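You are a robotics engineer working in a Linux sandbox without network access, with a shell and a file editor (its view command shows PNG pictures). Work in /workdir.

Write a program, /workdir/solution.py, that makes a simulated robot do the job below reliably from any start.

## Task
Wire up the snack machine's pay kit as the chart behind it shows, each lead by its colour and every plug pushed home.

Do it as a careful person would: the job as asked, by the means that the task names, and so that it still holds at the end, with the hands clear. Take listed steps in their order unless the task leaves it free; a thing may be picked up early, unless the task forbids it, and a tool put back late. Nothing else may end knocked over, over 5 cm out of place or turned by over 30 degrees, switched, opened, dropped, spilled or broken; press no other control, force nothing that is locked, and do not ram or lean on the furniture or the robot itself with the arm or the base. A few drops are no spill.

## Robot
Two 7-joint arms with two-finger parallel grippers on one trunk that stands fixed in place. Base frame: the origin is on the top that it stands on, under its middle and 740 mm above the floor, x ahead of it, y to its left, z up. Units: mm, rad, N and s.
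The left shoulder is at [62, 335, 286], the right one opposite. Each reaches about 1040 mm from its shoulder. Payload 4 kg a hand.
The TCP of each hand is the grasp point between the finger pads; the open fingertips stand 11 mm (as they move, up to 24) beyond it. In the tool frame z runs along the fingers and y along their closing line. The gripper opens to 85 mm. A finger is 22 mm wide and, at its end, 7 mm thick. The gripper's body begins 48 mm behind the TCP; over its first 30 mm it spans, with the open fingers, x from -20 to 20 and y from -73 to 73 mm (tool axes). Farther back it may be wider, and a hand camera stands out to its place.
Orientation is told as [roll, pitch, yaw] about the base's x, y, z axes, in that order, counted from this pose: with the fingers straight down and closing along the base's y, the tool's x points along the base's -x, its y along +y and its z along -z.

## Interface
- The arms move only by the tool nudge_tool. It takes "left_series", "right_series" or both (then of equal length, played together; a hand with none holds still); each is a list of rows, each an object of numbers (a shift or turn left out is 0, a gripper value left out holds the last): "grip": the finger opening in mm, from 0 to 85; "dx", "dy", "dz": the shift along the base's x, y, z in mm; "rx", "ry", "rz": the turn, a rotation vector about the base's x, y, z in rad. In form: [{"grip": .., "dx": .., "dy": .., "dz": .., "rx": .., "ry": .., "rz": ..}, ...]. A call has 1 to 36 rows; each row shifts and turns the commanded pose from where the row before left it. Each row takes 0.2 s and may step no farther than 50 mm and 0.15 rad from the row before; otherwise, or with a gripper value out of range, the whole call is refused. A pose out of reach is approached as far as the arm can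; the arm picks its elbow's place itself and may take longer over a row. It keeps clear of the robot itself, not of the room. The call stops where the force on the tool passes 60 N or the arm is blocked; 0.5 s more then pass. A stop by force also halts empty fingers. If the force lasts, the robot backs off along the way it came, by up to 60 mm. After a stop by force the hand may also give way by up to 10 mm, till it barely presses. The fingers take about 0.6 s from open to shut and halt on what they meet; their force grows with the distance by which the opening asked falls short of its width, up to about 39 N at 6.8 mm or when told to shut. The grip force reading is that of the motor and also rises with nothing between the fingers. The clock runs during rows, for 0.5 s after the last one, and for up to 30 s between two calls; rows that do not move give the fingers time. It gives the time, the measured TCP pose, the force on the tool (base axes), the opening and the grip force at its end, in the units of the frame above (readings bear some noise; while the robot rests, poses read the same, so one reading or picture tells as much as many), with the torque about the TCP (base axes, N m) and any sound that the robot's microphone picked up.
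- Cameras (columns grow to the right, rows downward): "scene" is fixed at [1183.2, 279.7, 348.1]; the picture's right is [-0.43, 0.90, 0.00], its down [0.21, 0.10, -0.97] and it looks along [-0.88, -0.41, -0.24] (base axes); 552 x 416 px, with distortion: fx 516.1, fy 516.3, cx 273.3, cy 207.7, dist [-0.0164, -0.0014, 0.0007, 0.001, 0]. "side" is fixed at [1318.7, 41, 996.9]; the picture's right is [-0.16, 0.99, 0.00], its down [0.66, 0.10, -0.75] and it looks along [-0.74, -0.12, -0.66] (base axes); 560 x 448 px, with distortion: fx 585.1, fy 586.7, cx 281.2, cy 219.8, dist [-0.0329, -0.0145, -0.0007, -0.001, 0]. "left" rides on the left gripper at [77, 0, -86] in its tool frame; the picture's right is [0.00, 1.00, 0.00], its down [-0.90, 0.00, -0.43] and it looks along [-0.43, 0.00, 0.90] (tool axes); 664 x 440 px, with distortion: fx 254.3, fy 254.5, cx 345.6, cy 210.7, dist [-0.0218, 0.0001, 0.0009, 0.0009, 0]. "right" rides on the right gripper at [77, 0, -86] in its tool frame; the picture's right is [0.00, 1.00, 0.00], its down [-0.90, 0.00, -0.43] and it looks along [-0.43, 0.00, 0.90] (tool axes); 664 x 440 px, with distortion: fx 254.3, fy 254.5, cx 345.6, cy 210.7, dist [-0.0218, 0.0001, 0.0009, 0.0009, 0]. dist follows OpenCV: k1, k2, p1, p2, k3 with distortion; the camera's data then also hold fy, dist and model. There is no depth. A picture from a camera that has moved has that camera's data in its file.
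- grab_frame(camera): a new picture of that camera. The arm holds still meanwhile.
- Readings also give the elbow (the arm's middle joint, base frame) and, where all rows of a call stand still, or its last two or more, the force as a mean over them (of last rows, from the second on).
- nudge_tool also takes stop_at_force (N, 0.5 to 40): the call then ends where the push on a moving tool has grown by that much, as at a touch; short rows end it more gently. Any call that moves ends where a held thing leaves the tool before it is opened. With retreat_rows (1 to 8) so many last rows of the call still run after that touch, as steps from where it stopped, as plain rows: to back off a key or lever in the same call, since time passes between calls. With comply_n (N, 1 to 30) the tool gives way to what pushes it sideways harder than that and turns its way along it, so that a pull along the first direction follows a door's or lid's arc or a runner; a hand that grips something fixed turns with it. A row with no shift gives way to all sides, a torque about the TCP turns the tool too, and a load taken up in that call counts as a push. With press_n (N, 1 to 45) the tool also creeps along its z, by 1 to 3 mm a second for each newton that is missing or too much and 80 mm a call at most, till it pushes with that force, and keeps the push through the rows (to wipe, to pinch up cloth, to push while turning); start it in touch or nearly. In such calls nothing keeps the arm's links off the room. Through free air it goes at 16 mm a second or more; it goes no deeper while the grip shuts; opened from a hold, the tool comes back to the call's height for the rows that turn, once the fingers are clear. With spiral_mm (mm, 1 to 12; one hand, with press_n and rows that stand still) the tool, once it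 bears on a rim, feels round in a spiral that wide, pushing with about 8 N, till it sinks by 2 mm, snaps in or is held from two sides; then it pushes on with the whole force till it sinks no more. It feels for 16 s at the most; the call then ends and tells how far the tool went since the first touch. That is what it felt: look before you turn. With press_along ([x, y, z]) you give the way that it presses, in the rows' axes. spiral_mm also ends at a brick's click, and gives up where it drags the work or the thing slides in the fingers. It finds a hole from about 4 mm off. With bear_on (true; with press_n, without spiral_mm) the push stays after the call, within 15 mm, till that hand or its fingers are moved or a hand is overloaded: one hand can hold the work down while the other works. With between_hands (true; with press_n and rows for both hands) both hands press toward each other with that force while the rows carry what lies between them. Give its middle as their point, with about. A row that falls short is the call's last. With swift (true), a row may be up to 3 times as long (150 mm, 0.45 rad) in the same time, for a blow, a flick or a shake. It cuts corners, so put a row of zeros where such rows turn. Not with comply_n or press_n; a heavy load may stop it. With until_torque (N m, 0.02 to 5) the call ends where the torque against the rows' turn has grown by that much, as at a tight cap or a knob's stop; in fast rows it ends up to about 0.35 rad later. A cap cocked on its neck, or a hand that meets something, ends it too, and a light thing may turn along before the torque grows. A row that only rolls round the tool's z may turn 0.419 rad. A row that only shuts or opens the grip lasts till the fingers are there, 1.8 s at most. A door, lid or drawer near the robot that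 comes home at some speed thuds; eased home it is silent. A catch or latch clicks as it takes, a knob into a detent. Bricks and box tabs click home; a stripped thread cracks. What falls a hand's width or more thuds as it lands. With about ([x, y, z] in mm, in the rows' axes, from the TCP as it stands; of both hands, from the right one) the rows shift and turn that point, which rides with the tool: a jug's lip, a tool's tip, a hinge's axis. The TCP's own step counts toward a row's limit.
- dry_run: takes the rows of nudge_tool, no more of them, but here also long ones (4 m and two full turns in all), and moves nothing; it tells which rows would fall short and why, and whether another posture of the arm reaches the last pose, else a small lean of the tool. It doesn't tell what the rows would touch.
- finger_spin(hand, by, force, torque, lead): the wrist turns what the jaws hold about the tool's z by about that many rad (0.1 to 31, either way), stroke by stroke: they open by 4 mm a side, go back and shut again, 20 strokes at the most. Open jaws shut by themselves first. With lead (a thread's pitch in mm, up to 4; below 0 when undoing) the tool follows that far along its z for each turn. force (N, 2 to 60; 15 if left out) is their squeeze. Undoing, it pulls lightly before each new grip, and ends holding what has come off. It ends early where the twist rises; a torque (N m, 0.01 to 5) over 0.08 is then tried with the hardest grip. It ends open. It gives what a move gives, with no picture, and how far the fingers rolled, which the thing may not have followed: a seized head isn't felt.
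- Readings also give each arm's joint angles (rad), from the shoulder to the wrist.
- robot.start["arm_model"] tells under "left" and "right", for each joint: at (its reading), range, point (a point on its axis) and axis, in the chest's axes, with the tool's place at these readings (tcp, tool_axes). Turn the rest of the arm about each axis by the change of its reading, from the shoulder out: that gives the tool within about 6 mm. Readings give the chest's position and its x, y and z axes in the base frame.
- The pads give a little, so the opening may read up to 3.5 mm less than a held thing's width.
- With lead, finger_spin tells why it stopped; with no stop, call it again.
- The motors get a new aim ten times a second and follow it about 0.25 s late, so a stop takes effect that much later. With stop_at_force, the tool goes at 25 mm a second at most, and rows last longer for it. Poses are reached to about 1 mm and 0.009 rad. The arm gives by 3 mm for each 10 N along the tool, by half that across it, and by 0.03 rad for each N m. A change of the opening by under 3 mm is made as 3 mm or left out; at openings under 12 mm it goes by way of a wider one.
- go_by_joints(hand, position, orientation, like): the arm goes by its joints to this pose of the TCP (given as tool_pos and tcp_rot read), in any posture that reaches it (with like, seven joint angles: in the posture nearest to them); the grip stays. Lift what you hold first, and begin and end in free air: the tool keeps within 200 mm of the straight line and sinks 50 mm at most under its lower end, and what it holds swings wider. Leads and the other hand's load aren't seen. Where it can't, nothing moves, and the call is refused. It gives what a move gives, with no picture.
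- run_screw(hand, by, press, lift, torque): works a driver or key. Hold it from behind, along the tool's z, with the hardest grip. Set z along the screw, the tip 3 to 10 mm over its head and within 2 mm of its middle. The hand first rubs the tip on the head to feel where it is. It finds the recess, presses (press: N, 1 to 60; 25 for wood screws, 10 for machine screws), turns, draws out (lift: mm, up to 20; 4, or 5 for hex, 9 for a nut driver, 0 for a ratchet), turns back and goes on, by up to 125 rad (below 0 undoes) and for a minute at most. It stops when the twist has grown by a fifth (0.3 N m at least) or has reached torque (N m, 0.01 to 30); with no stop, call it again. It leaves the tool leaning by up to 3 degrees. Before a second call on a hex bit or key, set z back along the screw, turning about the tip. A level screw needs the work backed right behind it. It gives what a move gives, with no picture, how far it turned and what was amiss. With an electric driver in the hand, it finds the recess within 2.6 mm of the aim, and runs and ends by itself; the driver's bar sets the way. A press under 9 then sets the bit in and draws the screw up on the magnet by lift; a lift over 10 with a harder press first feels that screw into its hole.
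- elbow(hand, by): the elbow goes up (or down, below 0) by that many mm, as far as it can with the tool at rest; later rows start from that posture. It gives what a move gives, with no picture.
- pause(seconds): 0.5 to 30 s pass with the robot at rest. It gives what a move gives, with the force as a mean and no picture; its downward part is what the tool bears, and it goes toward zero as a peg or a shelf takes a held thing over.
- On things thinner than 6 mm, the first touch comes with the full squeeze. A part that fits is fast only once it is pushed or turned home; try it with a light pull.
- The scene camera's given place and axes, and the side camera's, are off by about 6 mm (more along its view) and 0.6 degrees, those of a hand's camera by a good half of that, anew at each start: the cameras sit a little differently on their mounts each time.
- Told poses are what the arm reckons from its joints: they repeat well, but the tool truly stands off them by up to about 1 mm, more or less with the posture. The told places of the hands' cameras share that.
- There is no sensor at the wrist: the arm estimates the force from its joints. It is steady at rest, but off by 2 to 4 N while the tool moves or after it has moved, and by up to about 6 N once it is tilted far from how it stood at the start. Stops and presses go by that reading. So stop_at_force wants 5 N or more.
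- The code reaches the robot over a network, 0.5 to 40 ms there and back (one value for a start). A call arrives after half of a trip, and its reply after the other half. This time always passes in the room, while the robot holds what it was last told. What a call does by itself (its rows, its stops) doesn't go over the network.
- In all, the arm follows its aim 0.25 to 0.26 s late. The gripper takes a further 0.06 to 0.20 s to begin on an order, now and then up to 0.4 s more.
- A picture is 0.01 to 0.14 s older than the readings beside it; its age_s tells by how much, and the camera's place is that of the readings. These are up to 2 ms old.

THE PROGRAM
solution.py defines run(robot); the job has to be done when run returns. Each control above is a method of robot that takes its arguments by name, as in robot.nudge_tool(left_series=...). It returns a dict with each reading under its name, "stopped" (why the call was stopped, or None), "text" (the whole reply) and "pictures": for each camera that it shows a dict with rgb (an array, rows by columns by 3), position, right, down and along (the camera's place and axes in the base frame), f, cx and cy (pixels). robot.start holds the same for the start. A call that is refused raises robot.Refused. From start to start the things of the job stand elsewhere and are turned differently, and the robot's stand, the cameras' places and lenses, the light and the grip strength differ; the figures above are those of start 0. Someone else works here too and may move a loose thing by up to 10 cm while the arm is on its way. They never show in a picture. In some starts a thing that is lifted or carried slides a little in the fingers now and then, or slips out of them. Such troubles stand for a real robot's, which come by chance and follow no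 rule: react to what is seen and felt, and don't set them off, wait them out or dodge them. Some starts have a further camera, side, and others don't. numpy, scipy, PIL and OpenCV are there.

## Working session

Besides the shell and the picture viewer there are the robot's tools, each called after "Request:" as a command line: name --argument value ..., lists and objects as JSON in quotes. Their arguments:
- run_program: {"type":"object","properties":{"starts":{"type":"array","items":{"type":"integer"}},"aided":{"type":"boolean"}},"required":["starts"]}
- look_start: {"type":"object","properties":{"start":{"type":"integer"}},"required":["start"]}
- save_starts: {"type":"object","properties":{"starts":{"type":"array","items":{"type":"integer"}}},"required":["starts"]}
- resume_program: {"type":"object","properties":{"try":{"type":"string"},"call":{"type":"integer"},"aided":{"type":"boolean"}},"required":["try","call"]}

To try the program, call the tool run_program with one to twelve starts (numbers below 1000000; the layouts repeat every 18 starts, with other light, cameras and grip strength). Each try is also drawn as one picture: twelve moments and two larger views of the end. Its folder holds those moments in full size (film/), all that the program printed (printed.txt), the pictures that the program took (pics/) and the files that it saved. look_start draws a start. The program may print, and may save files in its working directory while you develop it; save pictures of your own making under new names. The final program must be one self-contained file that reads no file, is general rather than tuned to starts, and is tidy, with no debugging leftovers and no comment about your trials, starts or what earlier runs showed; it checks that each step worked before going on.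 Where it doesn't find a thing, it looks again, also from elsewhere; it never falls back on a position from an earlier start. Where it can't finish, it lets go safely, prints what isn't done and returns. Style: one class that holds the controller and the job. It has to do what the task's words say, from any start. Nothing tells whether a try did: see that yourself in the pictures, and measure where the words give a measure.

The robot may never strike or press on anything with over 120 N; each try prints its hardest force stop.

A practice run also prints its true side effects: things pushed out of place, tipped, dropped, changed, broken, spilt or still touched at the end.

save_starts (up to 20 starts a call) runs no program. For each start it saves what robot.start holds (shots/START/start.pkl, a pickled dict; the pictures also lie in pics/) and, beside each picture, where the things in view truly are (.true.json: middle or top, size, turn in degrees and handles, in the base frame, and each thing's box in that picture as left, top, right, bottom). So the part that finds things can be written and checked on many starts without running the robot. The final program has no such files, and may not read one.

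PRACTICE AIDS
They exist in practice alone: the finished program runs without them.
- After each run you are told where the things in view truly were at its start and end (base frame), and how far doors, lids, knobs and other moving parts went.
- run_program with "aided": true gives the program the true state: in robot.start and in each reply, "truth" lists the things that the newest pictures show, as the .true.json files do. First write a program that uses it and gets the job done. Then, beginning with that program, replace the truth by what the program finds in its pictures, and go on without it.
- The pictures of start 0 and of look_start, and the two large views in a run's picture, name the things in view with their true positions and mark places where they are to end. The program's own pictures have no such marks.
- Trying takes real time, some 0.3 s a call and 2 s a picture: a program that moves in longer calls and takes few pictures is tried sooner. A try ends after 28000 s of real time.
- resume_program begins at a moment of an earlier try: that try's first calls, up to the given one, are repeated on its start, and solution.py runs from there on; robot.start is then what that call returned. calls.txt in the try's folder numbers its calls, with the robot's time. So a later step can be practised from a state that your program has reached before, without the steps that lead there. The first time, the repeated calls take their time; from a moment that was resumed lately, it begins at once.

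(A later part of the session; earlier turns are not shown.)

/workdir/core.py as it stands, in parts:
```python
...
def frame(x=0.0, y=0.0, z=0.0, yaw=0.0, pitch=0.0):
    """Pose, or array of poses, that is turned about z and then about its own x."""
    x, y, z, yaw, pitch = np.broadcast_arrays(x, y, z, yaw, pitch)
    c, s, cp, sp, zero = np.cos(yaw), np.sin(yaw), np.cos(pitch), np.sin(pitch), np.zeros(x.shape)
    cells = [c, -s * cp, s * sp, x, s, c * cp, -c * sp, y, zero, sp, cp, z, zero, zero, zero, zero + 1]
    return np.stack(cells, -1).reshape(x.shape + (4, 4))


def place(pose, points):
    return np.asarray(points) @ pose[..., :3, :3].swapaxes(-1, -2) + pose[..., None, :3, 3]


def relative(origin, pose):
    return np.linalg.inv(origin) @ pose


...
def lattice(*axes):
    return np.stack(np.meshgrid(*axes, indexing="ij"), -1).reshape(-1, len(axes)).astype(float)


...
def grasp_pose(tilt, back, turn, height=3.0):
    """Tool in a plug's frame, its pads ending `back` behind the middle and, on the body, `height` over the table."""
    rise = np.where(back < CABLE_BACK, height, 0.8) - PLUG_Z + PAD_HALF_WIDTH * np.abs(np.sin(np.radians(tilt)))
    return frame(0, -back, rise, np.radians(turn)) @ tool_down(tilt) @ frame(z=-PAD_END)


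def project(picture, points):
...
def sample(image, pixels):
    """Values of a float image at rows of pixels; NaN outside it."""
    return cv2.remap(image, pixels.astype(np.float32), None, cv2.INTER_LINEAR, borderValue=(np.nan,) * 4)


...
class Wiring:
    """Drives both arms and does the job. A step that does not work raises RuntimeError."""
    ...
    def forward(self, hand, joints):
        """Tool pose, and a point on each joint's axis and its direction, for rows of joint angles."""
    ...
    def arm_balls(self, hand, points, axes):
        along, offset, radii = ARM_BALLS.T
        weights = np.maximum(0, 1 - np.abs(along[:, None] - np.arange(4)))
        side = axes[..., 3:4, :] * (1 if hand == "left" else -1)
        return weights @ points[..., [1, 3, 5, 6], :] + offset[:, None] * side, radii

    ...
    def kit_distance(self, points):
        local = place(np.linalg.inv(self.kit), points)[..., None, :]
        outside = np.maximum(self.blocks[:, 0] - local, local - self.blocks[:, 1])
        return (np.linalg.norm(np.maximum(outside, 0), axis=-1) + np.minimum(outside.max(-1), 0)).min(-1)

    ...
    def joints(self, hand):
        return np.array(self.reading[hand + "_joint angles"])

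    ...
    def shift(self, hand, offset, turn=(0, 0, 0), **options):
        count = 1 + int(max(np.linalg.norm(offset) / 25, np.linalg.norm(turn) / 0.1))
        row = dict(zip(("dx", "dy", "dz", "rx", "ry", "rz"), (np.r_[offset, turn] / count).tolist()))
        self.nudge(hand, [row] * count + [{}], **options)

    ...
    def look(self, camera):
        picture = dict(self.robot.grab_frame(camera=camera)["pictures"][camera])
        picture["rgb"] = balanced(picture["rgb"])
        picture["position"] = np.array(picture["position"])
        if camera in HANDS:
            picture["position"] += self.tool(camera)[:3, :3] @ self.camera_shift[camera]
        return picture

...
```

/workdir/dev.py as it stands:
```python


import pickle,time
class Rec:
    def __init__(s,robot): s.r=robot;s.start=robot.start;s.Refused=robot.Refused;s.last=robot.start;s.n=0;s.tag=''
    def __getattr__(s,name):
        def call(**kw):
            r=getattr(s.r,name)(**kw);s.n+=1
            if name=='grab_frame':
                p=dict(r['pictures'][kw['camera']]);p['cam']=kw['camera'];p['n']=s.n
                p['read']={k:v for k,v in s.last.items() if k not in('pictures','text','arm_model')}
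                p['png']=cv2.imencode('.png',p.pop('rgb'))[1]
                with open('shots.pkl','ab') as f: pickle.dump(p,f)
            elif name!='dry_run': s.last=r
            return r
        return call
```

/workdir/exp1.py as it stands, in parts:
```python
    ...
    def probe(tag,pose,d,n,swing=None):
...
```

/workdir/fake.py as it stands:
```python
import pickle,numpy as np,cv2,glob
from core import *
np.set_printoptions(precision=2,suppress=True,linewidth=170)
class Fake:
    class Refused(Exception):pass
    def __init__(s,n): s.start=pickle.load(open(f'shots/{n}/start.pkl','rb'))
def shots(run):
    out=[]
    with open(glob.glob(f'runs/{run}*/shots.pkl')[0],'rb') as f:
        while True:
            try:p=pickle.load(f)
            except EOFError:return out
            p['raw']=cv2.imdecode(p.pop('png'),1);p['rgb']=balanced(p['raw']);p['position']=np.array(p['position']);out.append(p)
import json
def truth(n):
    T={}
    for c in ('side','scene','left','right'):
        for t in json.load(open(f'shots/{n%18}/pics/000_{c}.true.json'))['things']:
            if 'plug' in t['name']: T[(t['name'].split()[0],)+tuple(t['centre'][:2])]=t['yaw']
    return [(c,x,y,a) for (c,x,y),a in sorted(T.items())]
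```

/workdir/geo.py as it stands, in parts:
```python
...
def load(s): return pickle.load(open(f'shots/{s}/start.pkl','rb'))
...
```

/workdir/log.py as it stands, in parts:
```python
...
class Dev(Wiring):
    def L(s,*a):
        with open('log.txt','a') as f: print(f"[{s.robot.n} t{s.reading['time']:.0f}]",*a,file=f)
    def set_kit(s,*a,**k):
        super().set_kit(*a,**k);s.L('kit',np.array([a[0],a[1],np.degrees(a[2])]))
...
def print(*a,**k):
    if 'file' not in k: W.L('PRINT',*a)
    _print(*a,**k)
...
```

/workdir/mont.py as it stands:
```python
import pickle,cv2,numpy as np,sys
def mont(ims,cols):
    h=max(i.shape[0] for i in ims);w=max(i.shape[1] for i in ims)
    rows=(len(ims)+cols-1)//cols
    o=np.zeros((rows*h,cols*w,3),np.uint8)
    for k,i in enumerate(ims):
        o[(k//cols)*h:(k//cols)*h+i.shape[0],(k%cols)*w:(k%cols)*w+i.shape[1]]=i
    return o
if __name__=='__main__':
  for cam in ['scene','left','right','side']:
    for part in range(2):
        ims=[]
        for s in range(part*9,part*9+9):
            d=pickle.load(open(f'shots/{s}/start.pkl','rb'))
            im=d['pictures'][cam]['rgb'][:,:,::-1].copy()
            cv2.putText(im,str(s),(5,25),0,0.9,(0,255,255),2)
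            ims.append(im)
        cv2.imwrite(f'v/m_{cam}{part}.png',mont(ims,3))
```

Request:
run_program --starts '[0]'

```text
start 0: the program crashed; ended at 149 s after 73 calls; force stops 0; side effects: pk yellow lead a is still touched; picture: runs/013_start0/film.png
truly, at the start (base frame, mm): red lead middle [354.0, -280.0, 5.0]; red plug middle [245.0, -209.0, 8.0], turned 25.0 degrees; red plug middle [372.0, -150.0, 8.0], turned 24.0 degrees; yellow lead middle [345.0, -260.0, 3.0]; yellow plug middle [154.0, -187.0, 8.0], turned 28.0 degrees; yellow plug middle [410.0, -59.0, 8.0], turned 23.0 degrees; green lead middle [631.0, -60.0, 3.0]; green plug middle [580.0, 63.0, 8.0], turned 53.0 degrees; green plug middle [501.0, -52.0, 8.0], turned 55.0 degrees; blue lead middle [529.0, -24.0, 3.0]; blue plug middle [526.0, 181.0, 8.0], turned 44.0 degrees; blue plug middle [324.0, -14.0, 8.0], turned 42.0 degrees
truly, at the end (base frame, mm): red lead middle [355.0, -280.0, 5.0]; red plug middle [245.0, -209.0, 8.0], turned 25.0 degrees; red plug middle [372.0, -150.0, 8.0], turned 24.0 degrees; yellow lead middle [346.0, -271.0, 12.0]; yellow plug middle [132.0, -235.0, 52.0], turned 45.0 degrees; yellow plug middle [410.0, -59.0, 8.0], turned 23.0 degrees; green lead middle [631.0, -60.0, 3.0]; green plug middle [580.0, 63.0, 8.0], turned 53.0 degrees; green plug middle [501.0, -52.0, 8.0], turned 55.0 degrees; blue lead middle [529.0, -24.0, 3.0]; blue plug middle [526.0, 181.0, 8.0], turned 44.0 degrees; blue plug middle [324.0, -14.0, 8.0], turned 42.0 degrees; orange team shirt middle [-245.0, -310.0, 50.0], its own corners (two of the hem, then the upper outer ends) [[-288.0, -238.0, 2.0], [-276.0, -272.0, 1.0], [-380.0, -306.0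, 11.0], [-323.0, -295.0, 1.0]], the middle of its top edge [-223.0, -312.0, 100.0], 12% lying open
eback (most recent call last):
  File "solution.py", line 909, in wire
    self.move_plug(plug, socket, plan)
    ~~~~~~~~~~~~~~^^^^^^^^^^^^^^^^^^^^
  File "solution.py", line 872, in move_plug
    home = self.aim(hand, socket)
  File "solution.py", line 965, in aim
    r=super().aim(h,so);s.L('  aim',kp(s,r));return r
  File "solution.py", line 839, in aim
    self.hold_at(hand, home @ frame(y=SOCKET_ENTRY[1]), within=0.5)
    ~~~~~~~~~~~~^^^^^^^^^^^^^^^^^^^^^^^^^^^^^^^^^^^^^^^^^^^^^^^^^^^
  File "solution.py", line 823, in hold_at
    self.move(hand, pose @ np.linalg.inv(self.held), **options)
    ~~~~~~~~~^^^^^^^^^^^^^^^^^^^^^^^^^^^^^^^^^^^^^^^^^^^^^^^^^^
  File "solution.py", line 476, in move
    raise RuntimeError(f"the {hand} hand was stopped: {self.reading['stopped']}")
RuntimeError: the left hand was stopped: stopped in row 2 (left hand): the arm was blocked (upper arm on something outside); the commanded pose is now the measured one

During handling of the above exception, another exception occurred:

Traceback (most recent call last):
  File "solution.py", line 985, in run
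    W=Dev(Rec(robot));W.run()
                      ~~~~~^^
  File "solution.py", line 918, in run
    self.wire()
    ~~~~~~~~~^^
  File "solution.py", line 914, in wire
    self.recover(plan["hand"])
    ~~~~~~~~~~~~^^^^^^^^^^^^^^
  File "solution.py", line 973, in recover
    s.L('RECOVER');super().recover(h)
                   ~~~~~~~~~~~~~~~^^^
  File "solution.py", line 883, in recover
    self.lay_down(hand, self.kit @ frame(pose[0, 3], min(pose[1, 3], -75), PLUG_Z, yaw_of(pose)))
    ~~~~~~~~~~~~~^^^^^^^^^^^^^^^^^^^^^^^^^^^^^^^^^^^^^^^^^^^^^^^^^^^^^^^^^^^^^^^^^^^^^^^^^^^^^^^^
  File "solution.py", line 831, in lay_down
    self.hold_at(hand, frame(z=12) @ spot)
    ~~~~~~~~~~~~^^^^^^^^^^^^^^^^^^^^^^^^^^
  File "solution.py", line 823, in hold_at
    self.move(hand, pose @ np.linalg.inv(self.held), **options)
    ~~~~~~~~~^^^^^^^^^^^^^^^^^^^^^^^^^^^^^^^^^^^^^^^^^^^^^^^^^^
  File "solution.py", line 476, in move
    raise RuntimeError(f"the {hand} hand was stopped: {self.reading['stopped']}")
RuntimeError: the left hand was stopped: stopped in row 2 (left hand): the arm was blocked (upper arm on something outside); the commanded pose is now the measured one
```

```bash
cd /workdir && cat runs/013_start0/log.txt; tail -25 runs/013_start0/calls.txt | cut -c1-330
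```

```text
[8 t22] kit [303.89  50.5   44.54]
[11 t31] kit [311.41  32.77  45.67]
[16 t45] cal left [ 1.25  2.85 -3.16]
[22 t61] cal right [-2.93 -2.58  1.95]
[24 t68] kit [312.03  33.44  45.32]
[29 t75] survey 2 g(72.4,-196.7,7.5,9)q0.85 r(-218.2,-124.6,7.5,-20)q0.84 y(3.3,-137.5,7.5,-22)q0.82 y(-267.8,-46.8,7.5,-16)q0.81 r(-87.4,-174.5,7.5,-21)q0.80 b(-23.9,-44.1,7.5,-3)q0.79 g(210.3,-171.5,7.5,8)q0.78 b(255.3,-48.8,7.5,-2)q0.68
[29 t75] PLAN yellow (-267.8,-46.8,7.5,-16) -> -310 left [0 4 0] m32 spot(-210.0,-60.0,7.5,0) 0.9s
[41 t96]   inhand [ 1.03 -1.37  0.21 -0.06] q0.78 w16.7
[57 t122] survey 2 g(72.6,-197.3,7.5,9)q0.85 r(-218.5,-124.7,7.5,-20)q0.84 y(3.6,-137.8,7.5,-22)q0.82 y(-205.2,-55.4,7.5,-28)q0.81 b(-23.8,-44.3,7.5,-2)q0.79 r(-87.3,-174.8,7.5,-21)q0.79 g(210.8,-172.1,7.5,8)q0.78 b(255.9,-48.4,7.5,-1)q0.69
[57 t122] PLAN yellow (-205.2,-55.4,7.5,-28) -> -310 left [7 4 0] m-14  0.1s
[68 t142]   inhand [ 1.94 -2.15  0.13 -0.11] q0.72 w17.3
[72 t148]   nudge {} (-311.8,-54.9,48.4,0) [0.36 1.48 0.7 ] None stopped in row 2 (left hand): the arm was blocked (upper arm
[72 t148] PRINT Setback: the left hand was stopped: stopped in row 2 (left hand): the arm was blocked (upper arm on something outside); the commanded pose is now the measured one.
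[72 t148] RECOVER
[73 t149]   nudge {} (-317.4,-63.4,52.5,-0) [-0.42  0.    1.  ] None stopped in row 2 (left hand): the arm was blocked (upper arm
49 108.8 s go_by_joints
50 111.0 s go_by_joints
51 113.0 s go_by_joints
52 115.0 s go_by_joints
53 117.1 s go_by_joints
54 117.1 s grab_frame
55 120.0 s go_by_joints
56 122.2 s go_by_joints
57 122.2 s grab_frame
58 125.5 s go_by_joints
59 127.5 s go_by_joints
60 129.5 s go_by_joints
61 132.6 s go_by_joints
62 135.0 s go_by_joints
63 137.5 s go_by_joints
64 137.5 s grab_frame
65 138.9 s nudge_tool
66 140.5 s nudge_tool
67 141.8 s nudge_tool
68 141.8 s grab_frame
69 143.2 s nudge_tool
70 146.3 s go_by_joints
71 147.2 s nudge_tool
72 148.1 s nudge_tool
73 149.0 s nudge_tool
```

View /workdir/runs/013_start0/film.png

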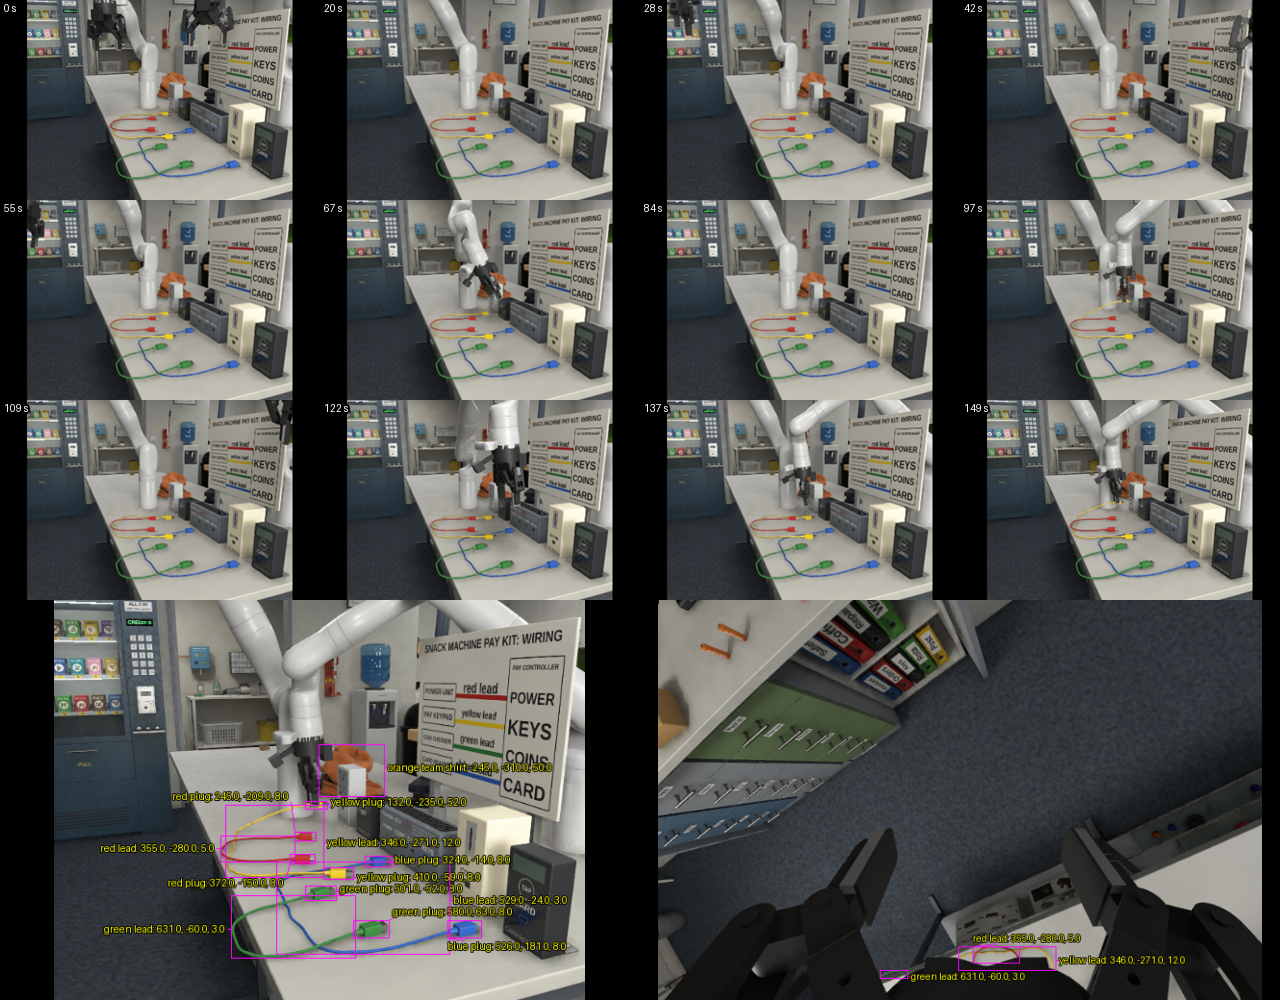

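```bash
cd /workdir && python3 - <<'EOF'
import re
s=open('dev.py').read()
s=s.replace("            elif name!='dry_run': s.last=r\n","            elif name!='dry_run':\n                s.last=r\n                with open('reads.pkl','ab') as f: pickle.dump((s.n,name,kw,{k:v for k,v in r.items() if k not in('pictures','arm_model')}),f)\n")
open('dev.py','w').write(s)
EOF
cat > resume.py <<'EOF'
"""resume.py RUN N: builds solution.py whose Dev state is that saved last at or before call N of RUN; tail from exp.py"""
import sys,pickle,glob
sys.path.insert(0,'.')
run,n=sys.argv[1],int(sys.argv[2])
st=None
with open(glob.glob(f'runs/{run}*/state.pkl')[0],'rb') as f:
    while True:
        try:k,d=pickle.load(f)
        except EOFError:break
        if k<=n: st=d;kk=k
print('state of call',kk)
src=''.join(open(p).read() for p in('core.py','dev.py','log.py'))
src+=f"\nSTATE={pickle.dumps(st)!r}\ndef revive(robot):\n    global W\n    W=Dev.__new__(Dev);W.__dict__.update(pickle.loads(STATE));W.robot=Rec(robot);W.robot.n={n};W.reading=robot.start;W.overviews=[];return W\n"
open('solution.py','w').write(src+open('exp.py').read())
EOF
cat > exp.py <<'EOF'
def run(robot):
    w=revive(robot);h='left'
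    def parts():
        q=w.joints(h);tool,p,a=w.forward(h,q);L,r=w.arm_balls(h,p,a)
        print(q,'kit',(w.kit_distance(L)-r).min(),'mast',(np.hypot(L[:,0],L[:,1])-30-r).min(),L[(np.hypot(L[:,0],L[:,1])-30-r).argmin()],w.reading['left_elbow'],p[3],w.reading['stopped'])
    parts()
    w.held=np.linalg.inv(grasp_pose(7,4,0));w.sockets
    for i in range(7):
        w.shift(h,[0,0,-3]);parts()
        if w.reading['stopped']:break
    for c in('scene','side'):
        try:w.look(c)
        except Exception as e:print(e)
EOF
python3 resume.py 013 70
```

```text
state of call 57
```

Request:
resume_program --try "runs/013_start0" --call 70

```text
start 0: the program ran to its end; ended at 153 s after 9 calls; force stops 0; side effects: pk yellow lead a is still touched; picture: runs/014_start0/film.png
truly, at the start (base frame, mm): red lead middle [354.0, -280.0, 5.0]; red plug middle [245.0, -209.0, 8.0], turned 25.0 degrees; red plug middle [372.0, -150.0, 8.0], turned 24.0 degrees; yellow lead middle [345.0, -260.0, 3.0]; yellow plug middle [154.0, -187.0, 8.0], turned 28.0 degrees; yellow plug middle [410.0, -59.0, 8.0], turned 23.0 degrees; green lead middle [631.0, -60.0, 3.0]; green plug middle [580.0, 63.0, 8.0], turned 53.0 degrees; green plug middle [501.0, -52.0, 8.0], turned 55.0 degrees; blue lead middle [529.0, -24.0, 3.0]; blue plug middle [526.0, 181.0, 8.0], turned 44.0 degrees; blue plug middle [324.0, -14.0, 8.0], turned 42.0 degrees
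truly, at the end (base frame, mm): red lead middle [355.0, -280.0, 5.0]; red plug middle [245.0, -209.0, 8.0], turned 25.0 degrees; red plug middle [372.0, -150.0, 8.0], turned 24.0 degrees; yellow lead middle [345.0, -267.0, 11.0]; yellow plug middle [131.0, -225.0, 50.0], turned 45.0 degrees; yellow plug middle [410.0, -59.0, 8.0], turned 23.0 degrees; green lead middle [631.0, -60.0, 3.0]; green plug middle [580.0, 63.0, 8.0], turned 53.0 degrees; green plug middle [501.0, -52.0, 8.0], turned 55.0 degrees; blue lead middle [529.0, -24.0, 3.0]; blue plug middle [526.0, 181.0, 8.0], turned 44.0 degrees; blue plug middle [324.0, -14.0, 8.0], turned 42.0 degrees; orange team shirt middle [-245.0, -310.0, 50.0], its own corners (two of the hem, then the upper outer ends) [[-288.0, -238.0, 2.0], [-276.0, -272.0, 1.0], [-380.0, -306.0, 11.0], [-323.0, -295.0, 1.0]], the middle of its top edge [-223.0, -312.0, 100.0], 12% lying open
[ 1.4   0.89 -0.    1.23 -0.07  1.13 -0.58] kit 11.554543367196729 mast 23.987132528191808 [ 96.82   5.71 552.5 ] [122.1, 9.9, 553.1] [122.42  10.22 552.46] None
[ 1.4   0.89  0.    1.23 -0.07  1.13 -0.58] kit 10.966958830163058 mast 23.762114886158415 [ 96.64   4.84 551.47] [122.0, 8.8, 550.9] [122.24   9.37 551.47] None
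[ 1.4   0.89  0.    1.23 -0.07  1.12 -0.58] kit 9.381923183094052 mast 24.300162264521575 [ 97.24   3.32 549.51] [123.0, 8.0, 550.0] [122.84   7.87 549.51] None
[ 1.4   0.9  -0.    1.24 -0.07  1.11 -0.58] kit 9.114381567412266 mast 24.004161655368407 [ 96.96   3.06 549.23] [123.1, 8.0, 548.9] [122.57   7.55 549.19] None
[ 1.4   0.9   0.    1.24 -0.07  1.1  -0.58] kit 9.09652098037192 mast 24.337732827360526 [ 97.29   3.06 549.18] [123.1, 8.0, 548.9] [122.89   7.61 549.18] None
[ 1.4   0.9   0.    1.24 -0.07  1.1  -0.58] kit 9.09652098037192 mast 24.337732827360526 [ 97.29   3.06 549.18] [123.1, 8.0, 548.9] [122.89   7.61 549.18] None
[ 1.4   0.9   0.    1.24 -0.07  1.09 -0.58] kit 9.096520980371963 mast 24.337732827360455 [ 97.29   3.06 549.18] [123.1, 8.0, 548.9] [122.89   7.61 549.18] None
[ 1.4   0.9   0.    1.25 -0.07  1.09 -0.58] kit 9.096520980371949 mast 24.337732827360483 [ 97.29   3.06 549.18] [123.1, 8.0, 548.9] [122.89   7.61 549.18] None
```

```bash
cd /workdir && cat > t4.py <<'EOF'
from fake import *
def reads(run):
    out=[]
    with open(glob.glob(f'runs/{run}*/reads.pkl')[0],'rb') as f:
        while True:
            try:out.append(pickle.load(f))
            except EOFError:return out
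w=Wiring(Fake(0));w.set_kit(310.21,36.57,np.radians(45.127))
for n,name,kw,r in reads('014'):
    q=np.array(r['left_joint angles']);t,p,a=w.forward('left',q);L,rad=w.arm_balls('left',p,a)
    g=w.kit_distance(L)-rad
    print(n,q,r['left_tool_pos'],r['left_contact_force'],r['stopped'],g.argmin(),g.min(),place(np.linalg.inv(w.kit),L[g.argmin()][None]))
print(np.c_[place(np.linalg.inv(w.kit),L),g])
print(r['text'])
EOF
python3 t4.py; ls runs/014_start0/pics
```

```text
71 [ 1.4   0.89  0.    1.23 -0.07  1.13 -0.58] [135.9, -228.7, 80.3] [-0.8, -1.3, 1.4] None 7 7.849626168007141 [[-66.82 189.86 461.18]]
72 [ 1.4   0.89  0.    1.23 -0.07  1.12 -0.58] [136.1, -228.7, 76.6] [-0.7, -0.7, 1.6] None 7 6.3331459680158275 [[-67.23 188.91 459.88]]
73 [ 1.4   0.9  -0.    1.24 -0.07  1.11 -0.58] [135.9, -228.2, 74.4] [0.0, -1.2, 1.6] None 7 6.1397808402049705 [[-67.54 188.84 459.63]]
74 [ 1.4   0.9   0.    1.24 -0.07  1.1  -0.58] [136.3, -229.4, 73.6] [-0.9, -0.9, 1.9] None 7 6.094782324728733 [[-67.33 188.76 459.67]]
75 [ 1.4   0.9   0.    1.24 -0.07  1.1  -0.58] [136.9, -230.5, 73.4] [-0.7, -0.3, 3.1] None 7 6.094782324728733 [[-67.33 188.76 459.67]]
76 [ 1.4   0.9   0.    1.24 -0.07  1.09 -0.58] [137.1, -230.9, 72.0] [0.3, -1.1, 3.0] None 7 6.094782324728783 [[-67.33 188.76 459.67]]
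77 [ 1.4   0.9   0.    1.25 -0.07  1.09 -0.58] [137.7, -231.2, 71.2] [-0.8, -1.3, 3.1] None 7 6.094782324728762 [[-67.33 188.76 459.67]]
[[  23.48  389.69  285.9   195.69]
 [  48.04  372.46  285.9   178.46]
 [  13.14  348.83  317.49  151.83]
 [ -11.35  313.89  351.72  118.89]
 [ -33.97  281.64  383.31   87.64]
 [ -58.47  246.7   417.54   52.7 ]
 [ -63.72  218.3   438.6    26.61]
 [ -67.33  188.76  459.67    6.09]
 [ -80.15  170.49  477.57    7.26]
 [ -92.96  152.21  495.47   19.68]
 [-105.77  133.93  513.37   37.68]
 [-118.59  115.66  531.28   58.46]
 [-131.4    97.38  549.18   81.03]
 [-173.97  127.25  549.18   74.98]
 [-189.69  105.99  532.15   63.1 ]
 [-205.41   84.74  515.13   57.38]
 [-221.13   63.48  498.1    59.28]
 [-236.84   42.23  481.08   70.06]
 [-244.25    8.68  460.65   97.17]
 [-254.85  -25.84  438.51  132.38]
 [-273.72  -51.35  418.08  158.01]
 [-291.01  -74.73  399.35  179.74]
 [-309.87 -100.24  378.92  203.1 ]
 [-310.06  -96.58  345.64  177.2 ]
 [-310.26  -92.93  312.36  156.82]
 [-310.45  -89.28  279.08  126.27]
 [-310.64  -85.63  245.8    97.11]
 [-310.84  -81.98  212.52   70.46]]
time: 152.8
left_tool_pos: [137.7, -231.2, 71.2]
left_tcp_rot: [0.004, -0.108, 2.365]
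left_contact_force: [-0.8, -1.3, 3.1]
left_moment: [0.05, -0.17, 0.04]
left_gripper_width: 17.3
left_finger_force: 38.9
left_joint angles: [1.395, 0.895, 0.0, 1.248, -0.075, 1.086, -0.579]
left_elbow: [123.1, 8.0, 548.9]
right_tool_pos: [461.3, -784.1, 497.4]
right_tcp_rot: [-0.194, 0.342, 1.758]
right_contact_force: [1.9, 0.9, 1.8]
right_moment: [-0.14, 0.44, -0.26]
right_gripper_width: 85.1
right_finger_force: 0.0
right_joint angles: [-0.836, 0.497, 0.03, 0.653, -0.016, 1.6, -0.494]
right_elbow: [191.1, -482.9, 654.8]
left joints allow a turn about the tool's z of: [0.524, -2.793]
the left upper arm leant on something, up to 52 N
chest position: [-0.0, -0.1, 285.9]
chest axes: [[1.0, 0.0, 0.0004], [0.0, 1.0, 0.0], [-0.0004, 0.0, 1.0]]
hardest press of base, trunk or arm so far: 52 N
100_scene.json
100_scene.png
101_side.json
101_side.png
```

```bash
cd /workdir && cat >> fake.py <<'EOF'
def reads(run):
    out=[]
    with open(glob.glob(f'runs/{run}*/reads.pkl')[0],'rb') as f:
        while True:
            try:out.append(pickle.load(f))
            except EOFError:return out
EOF
cat > t4.py <<'EOF'
from fake import *
w=Wiring(Fake(7));w.set_kit(448.38,177.04,np.radians(45.04))
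P=pickle.load(open('runs/012_start7/probe.pkl','rb'))
def info(w,q):
    t,p,a=w.forward('left',q);K=np.linalg.inv(w.kit)
    sh,el=place(K,p[[1,3]]);ax=K[:3,:3]@a[3];u=(el-sh)/np.linalg.norm(el-sh);v=np.cross(u,ax);v*=np.sign(v[2])
    xs=np.arange(-212,213,1.)
    for y in(141,147):
        e=np.c_[xs,0*xs+y,0*xs+431.5]-sh
        c=np.c_[e@u/420.8,e@ax,e@v]
        s=[c[np.abs(c[:,1]-o).argmin()].round(2) for o in(-20,0,26,50)]
        print('    y',y,*s)
for tag,q,T,st,f in P:
    if 'link' in tag:
        t,p,a=w.forward('left',q);L,rad=w.arm_balls('left',p,a);g=w.kit_distance(L)-rad
        print(tag,q,(st or '')[20:90],g.argmin(),g.min().round(1));info(w,q)
    else: print(tag,place(relative(w.kit,T),[[0,0,23.7]]),(st or '')[20:70])
w=Wiring(Fake(0));w.set_kit(310.21,36.57,np.radians(45.127))
info(w,np.array(reads('014')[1][3]['left_joint angles']))
info(w,np.array(reads('014')[-1][3]['left_joint angles']))
print([r[3]['text'].count('leant') for r in reads('014')])
print(reads('014')[-1][3].keys())
EOF
python3 t4.py
```

```text
ctl [[-50.03 -10.85  60.45]] ft hand): the force on the tool changed by as much
card [[309.4  -11.47 109.93]] 
cointop [[190.47  23.7  149.3 ]] ft hand): the force on the tool changed by as much
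cardtop [[310.34  10.04 129.1 ]] ft hand): the force on the tool changed by as much
keytop [[-309.71   21.91  139.7 ]] ft hand): the force on the tool changed by as much
charttop [[-117.98  145.56  430.29]] eft hand): the force on the tool changed by as muc
chartfront [[-118.48  129.96  414.9 ]] ft hand): the force on the tool changed by as much
charttop [[171.57 141.36 431.33]] eft hand): the force on the tool changed by as muc
chartfront [[170.72 129.99 415.1 ]] ft hand): the force on the tool changed by as much
chartend [[207.22 140.67 420.7 ]] 
table [[ 99.4  -45.79  -0.6 ]] ft hand): the force on the tool changed by as much
link 0 1 y-108.0 [-0.03  1.02 -1.08  1.39  0.91  1.33 -0.33] eft hand): the arm was blocked (upper arm on something outside); the c 10 -1.5
    y 141 [  0.73 -20.21 -83.03] [  0.78   0.18 -70.04] [  0.84  25.84 -53.71] [  0.89  50.17 -38.21]
    y 147 [  0.73 -20.06 -78.11] [  0.77  -0.32 -65.55] [  0.83  25.99 -48.79] [  0.88  50.32 -33.3 ]
link 0 3 y-168.0 [ 0.27  0.93 -0.54  1.14  0.48  1.25 -0.01] eft hand): the arm was blocked (upper arm on something outside); the c 8 -3.1
    y 141 [  0.69 -20.2  -55.52] [  0.72   0.41 -51.14] [  0.74  26.4  -45.6 ] [  0.77  49.69 -40.64]
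    y 147 [  0.68 -20.14 -51.49] [  0.7   -0.42 -47.29] [  0.73  25.56 -41.76] [  0.76  49.76 -36.61]
link 0 5 y-164.0 [ 0.5   0.91 -0.02  1.21  0.04  1.09  0.27] eft hand): the arm was blocked (upper arm on something outside); the c 7 -1.0
    y 141 [  0.68 -19.75 -38.73] [  0.69   0.45 -42.04] [  0.7   26.41 -46.29] [  0.72  50.46 -50.22]
    y 147 [  0.67 -20.03 -34.84] [  0.68   0.16 -38.14] [  0.69  26.13 -42.39] [  0.7   50.17 -46.33]
link 0 7 y-128.0 [ 0.76  0.9   0.51  1.38 -0.42  1.04  0.61]  7 0.7
    y 141 [  0.67 -20.11 -29.99] [  0.67  -0.21 -41.52] [  0.67  25.74 -56.55] [  0.67  49.95 -70.59]
    y 147 [  0.65 -19.87 -25.83] [  0.66   0.03 -37.35] [  0.66  25.98 -52.39] [  0.66  50.19 -66.42]
link 190 2 y-100.0 [-0.13  1.09 -0.81  1.06  0.78  1.31  0.19] eft hand): the arm was blocked (upper arm on something outside); the c 12 -1.5
    y 141 [  0.86 -20.06 -59.65] [  0.91  -0.19 -54.47] [  0.97  25.84 -47.68] [  1.03  49.82 -41.42]
    y 147 [  0.85 -20.03 -55.56] [  0.9   -0.16 -50.37] [  0.96  25.87 -43.58] [  1.02  49.85 -37.33]
link 190 3 y-120.0 [-0.01  1.04 -0.56  0.96  0.55  1.32  0.32] eft hand): the arm was blocked (upper arm on something outside); the c 10 -0.2
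    y 141 [  0.8  -19.82 -51.48] [  0.84  -0.17 -49.9 ] [  0.89  25.76 -47.82] [  0.93  50.12 -45.86]
    y 147 [  0.79 -19.69 -47.54] [  0.83  -0.05 -45.97] [  0.88  25.88 -43.88] [  0.92  50.24 -41.93]
link 190 4 y-116.0 [ 0.09  1.02 -0.27  1.    0.29  1.21  0.45]  9 -3.2
    y 141 [  0.78 -19.73 -36.86] [  0.81   0.14 -39.79] [  0.85  25.8  -43.58] [  0.89  49.81 -47.12]
    y 147 [  0.77 -19.96 -33.04] [  0.8   -0.09 -35.97] [  0.84  26.4  -39.88] [  0.88  50.41 -43.43]
link 190 5 y-112.0 [ 0.19  1.02 -0.02  1.03  0.08  1.17  0.57]  9 -9.1
    y 141 [  0.75 -20.01 -25.31] [  0.78  -0.03 -32.04] [  0.81  25.78 -40.73] [  0.85  49.93 -48.86]
    y 147 [  0.74 -20.02 -21.51] [  0.77  -0.04 -28.24] [  0.8   25.77 -36.93] [  0.83  49.92 -45.06]
link 190 6 y-88.0 [ 0.3   0.98  0.28  1.13 -0.2   1.13  0.76]  8 -3.3
    y 141 [  0.73 -19.89 -23.66] [  0.75   0.36 -36.47] [  0.78  26.08 -52.73] [  0.81  50.23 -68.  ]
    y 147 [  0.71 -20.29 -19.13] [  0.73  -0.03 -31.95] [  0.76  25.68 -48.21] [  0.79  49.83 -63.48]
link 190 7 y-48.0 [ 0.42  0.95  0.58  1.3  -0.45  1.09  0.99]  8 0.3
    y 141 [  0.7  -19.67 -21.76] [  0.72  -0.2  -41.48] [  0.75  25.97 -68.  ] [  0.78  50.13 -92.48]
    y 147 [  0.69 -20.14 -16.16] [  0.71  -0.01 -36.56] [  0.74  26.17 -63.08] [  0.76  50.33 -87.56]
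link 310 3 y-44.0 [-0.2   1.13 -0.56  0.84  0.58  1.34  0.56] eft hand): the arm was blocked (forearm on something outside); the com 14 -3.0
    y 141 [  0.96 -20.24 -51.6 ] [  1.02   0.15 -51.98] [  1.09  25.79 -52.45] [  1.11  33.68 -52.6 ]
    y 147 [  0.95 -20.05 -47.66] [  1.    -0.32 -48.03] [  1.07  25.98 -48.51] [  1.1   37.16 -48.72]
link 310 4 y-52.0 [-0.1   1.1  -0.29  0.81  0.33  1.3   0.66]  12 0.8
    y 141 [  0.9  -20.34 -38.85] [  0.95   0.14 -43.49] [  1.01  26.28 -49.41] [  1.07  50.3  -54.86]
    y 147 [  0.89 -19.91 -35.07] [  0.93  -0.13 -39.55] [  0.99  26.01 -45.47] [  1.05  50.03 -50.91]
link 310 5 y-44.0 [-0.02  1.07 -0.01  0.86  0.08  1.25  0.78]  11 1.0
    y 141 [  0.86 -20.3  -30.86] [  0.9   -0.03 -40.61] [  0.96  25.82 -53.05] [  1.01  50.28 -64.81]
    y 147 [  0.84 -20.2  -26.8 ] [  0.88   0.07 -36.55] [  0.94  25.92 -48.99] [  0.99  49.68 -60.42]
    y 141 [  0.79 -19.91 -78.99] [  0.76  -0.26 -70.35] [  0.73  25.93 -58.84] [  0.7   49.67 -48.41]
    y 147 [  0.77 -20.08 -74.47] [  0.75   0.38 -65.48] [  0.71  25.76 -54.32] [  0.68  50.32 -43.53]
    y 141 [  0.79 -19.91 -78.66] [  0.76  -0.26 -70.03] [  0.73  25.93 -58.53] [  0.7   49.67 -48.11]
    y 147 [  0.77 -20.08 -74.14] [  0.75   0.38 -65.16] [  0.71  25.76 -54.02] [  0.68  50.32 -43.24]
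[0, 0, 1, 1, 1, 1, 1]
dict_keys(['stopped', 'text', 'time', 'left_tool_pos', 'left_tcp_rot', 'left_contact_force', 'left_moment', 'left_gripper_width', 'left_finger_force', 'left_joint angles', 'left_elbow', 'right_tool_pos', 'right_tcp_rot', 'right_contact_force', 'right_moment', 'right_gripper_width', 'right_finger_force', 'right_joint angles', 'right_elbow', "left joints allow a turn about the tool's z of", 'the left upper arm leant on something, up to 52 N', 'chest position', 'chest axes', 'hardest press of base, trunk or arm so far'])
```

View /workdir/runs/014_start0/pics/101_side.png

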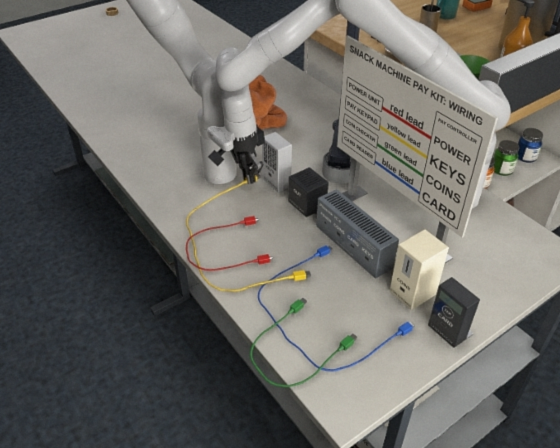

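```bash
cd /workdir && cat > t4.py <<'EOF'
from fake import *
from mont import mont
ims=[]
for run,k,cs in(('013_start0',(310.21,36.57,45.127),(-2.93,-2.58,1.95)),('011_start7',(448.38,177.04,45.04),(0,0,0))):
    K=frame(k[0],k[1],0,np.radians(k[2]))
    for p in shots(run)[:3]:
        print(p['cam'],place(np.linalg.inv(K),p['position'][None]))
        xs,zs=np.arange(-260,260,1.),np.arange(470,-30,-1.)
        pts=place(K,lattice(xs,[141],zs)).reshape(len(xs),len(zs),3).transpose(1,0,2)
        im=np.nan_to_num(sample(p['rgb'],project(p,pts))).clip(0,255).astype(np.uint8)[:,:,::-1].copy()
        cv2.rectangle(im,(260-212,470-432),(260+212,470-129),(0,0,255),1)
        ims.append(im)
cv2.imwrite('v/a.png',mont(ims,3))
EOF
python3 t4.py
```

```text
scene [[ 788.23 -447.13  348.1 ]]
side [[ 714.67 -711.56  996.9 ]]
right [[   2.64 -284.8   352.9 ]]
scene [[ 616.48 -555.27  638.7 ]]
side [[-697.46 -346.89  638.4 ]]
right [[ -93.34 -289.54  352.9 ]]
```

View /workdir/v/a.png

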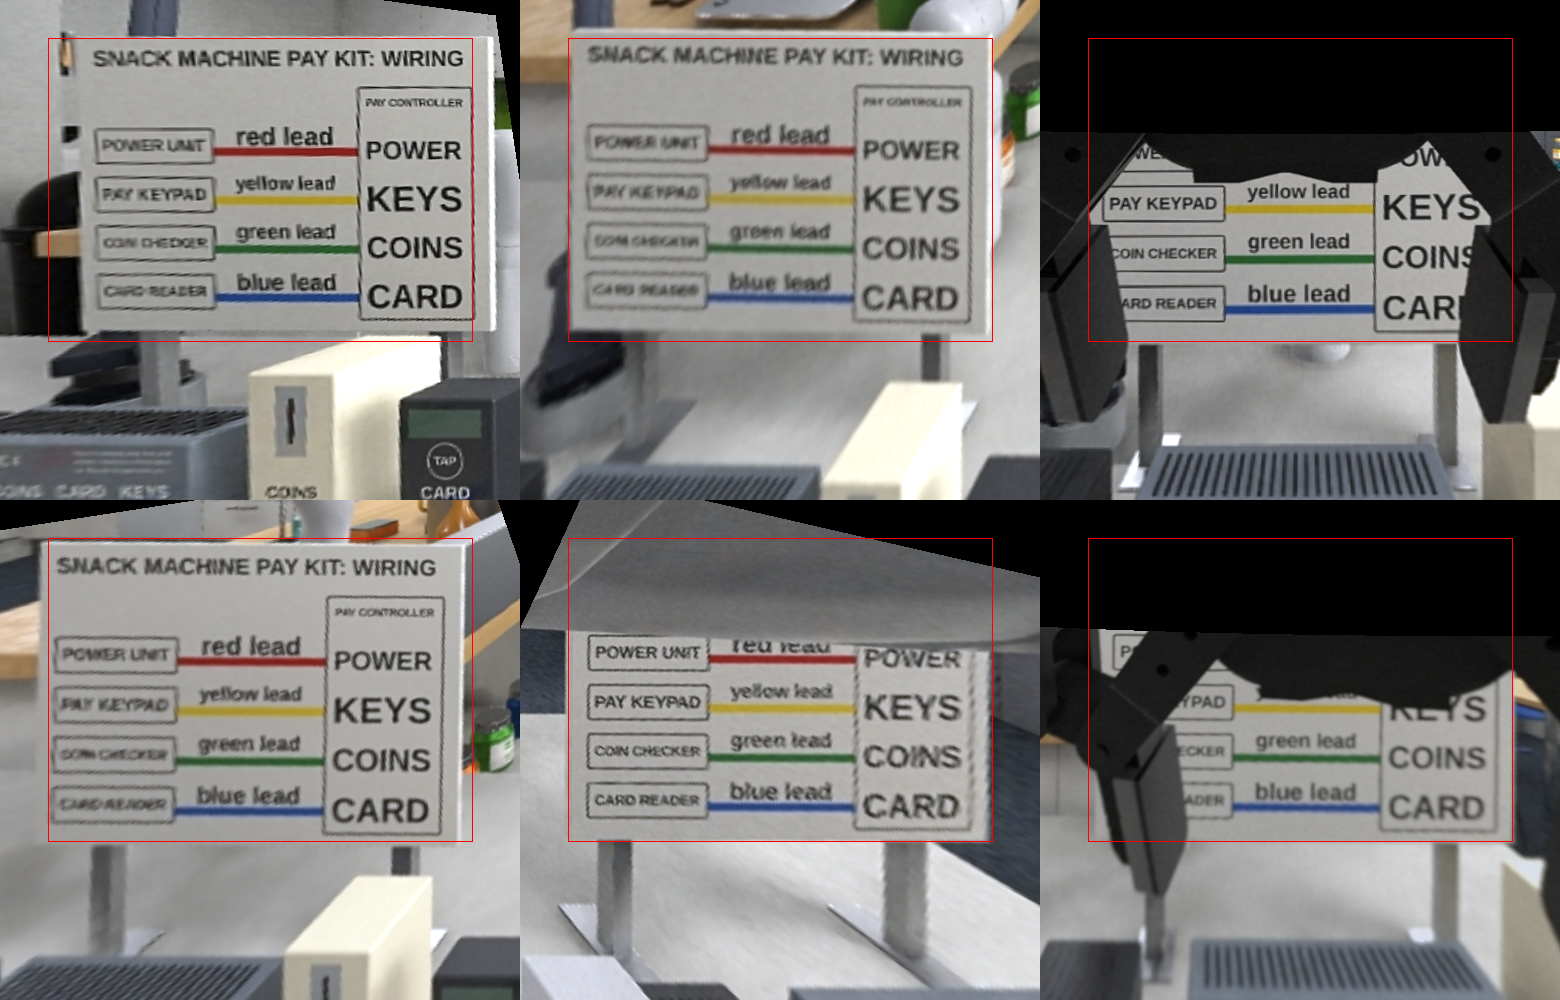

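```bash
cd /workdir && cat > t4.py <<'EOF'
from fake import *
from mont import mont
w=Wiring(Fake(0));w.set_kit(310.21,36.57,np.radians(45.127))
q=np.array(reads('014')[-1][3]['left_joint angles']);t,p,a=w.forward('left',q);L,rad=w.arm_balls('left',p,a)
ims=[]
for pic,(x0,y0) in zip(shots('014'),((270,0),(290,0))):
    im=cv2.resize(pic['raw'][y0:y0+220,x0:x0+260,::-1],None,fx=3,fy=3,interpolation=cv2.INTER_CUBIC);raw=im.copy()
    for c,r in zip(L,rad):
        u=(project(pic,c)+.5-[x0,y0])*3;d=np.linalg.norm(c-pic['position'])
        cv2.circle(im,tuple(int(v) for v in u),int(3*r*pic['f']/d),(0,0,255),1)
    for y in(141,149):
        u=(project(pic,place(w.kit,[[-212,y,431.5],[212,y,431.5]]))+.5-[x0,y0])*3
        cv2.line(im,*[tuple(int(v) for v in k) for k in u],(255,0,0),1)
    ims+=[raw,im]
cv2.imwrite('v/a.png',mont(ims,2))
EOF
python3 t4.py
```

```text
(no output)
```

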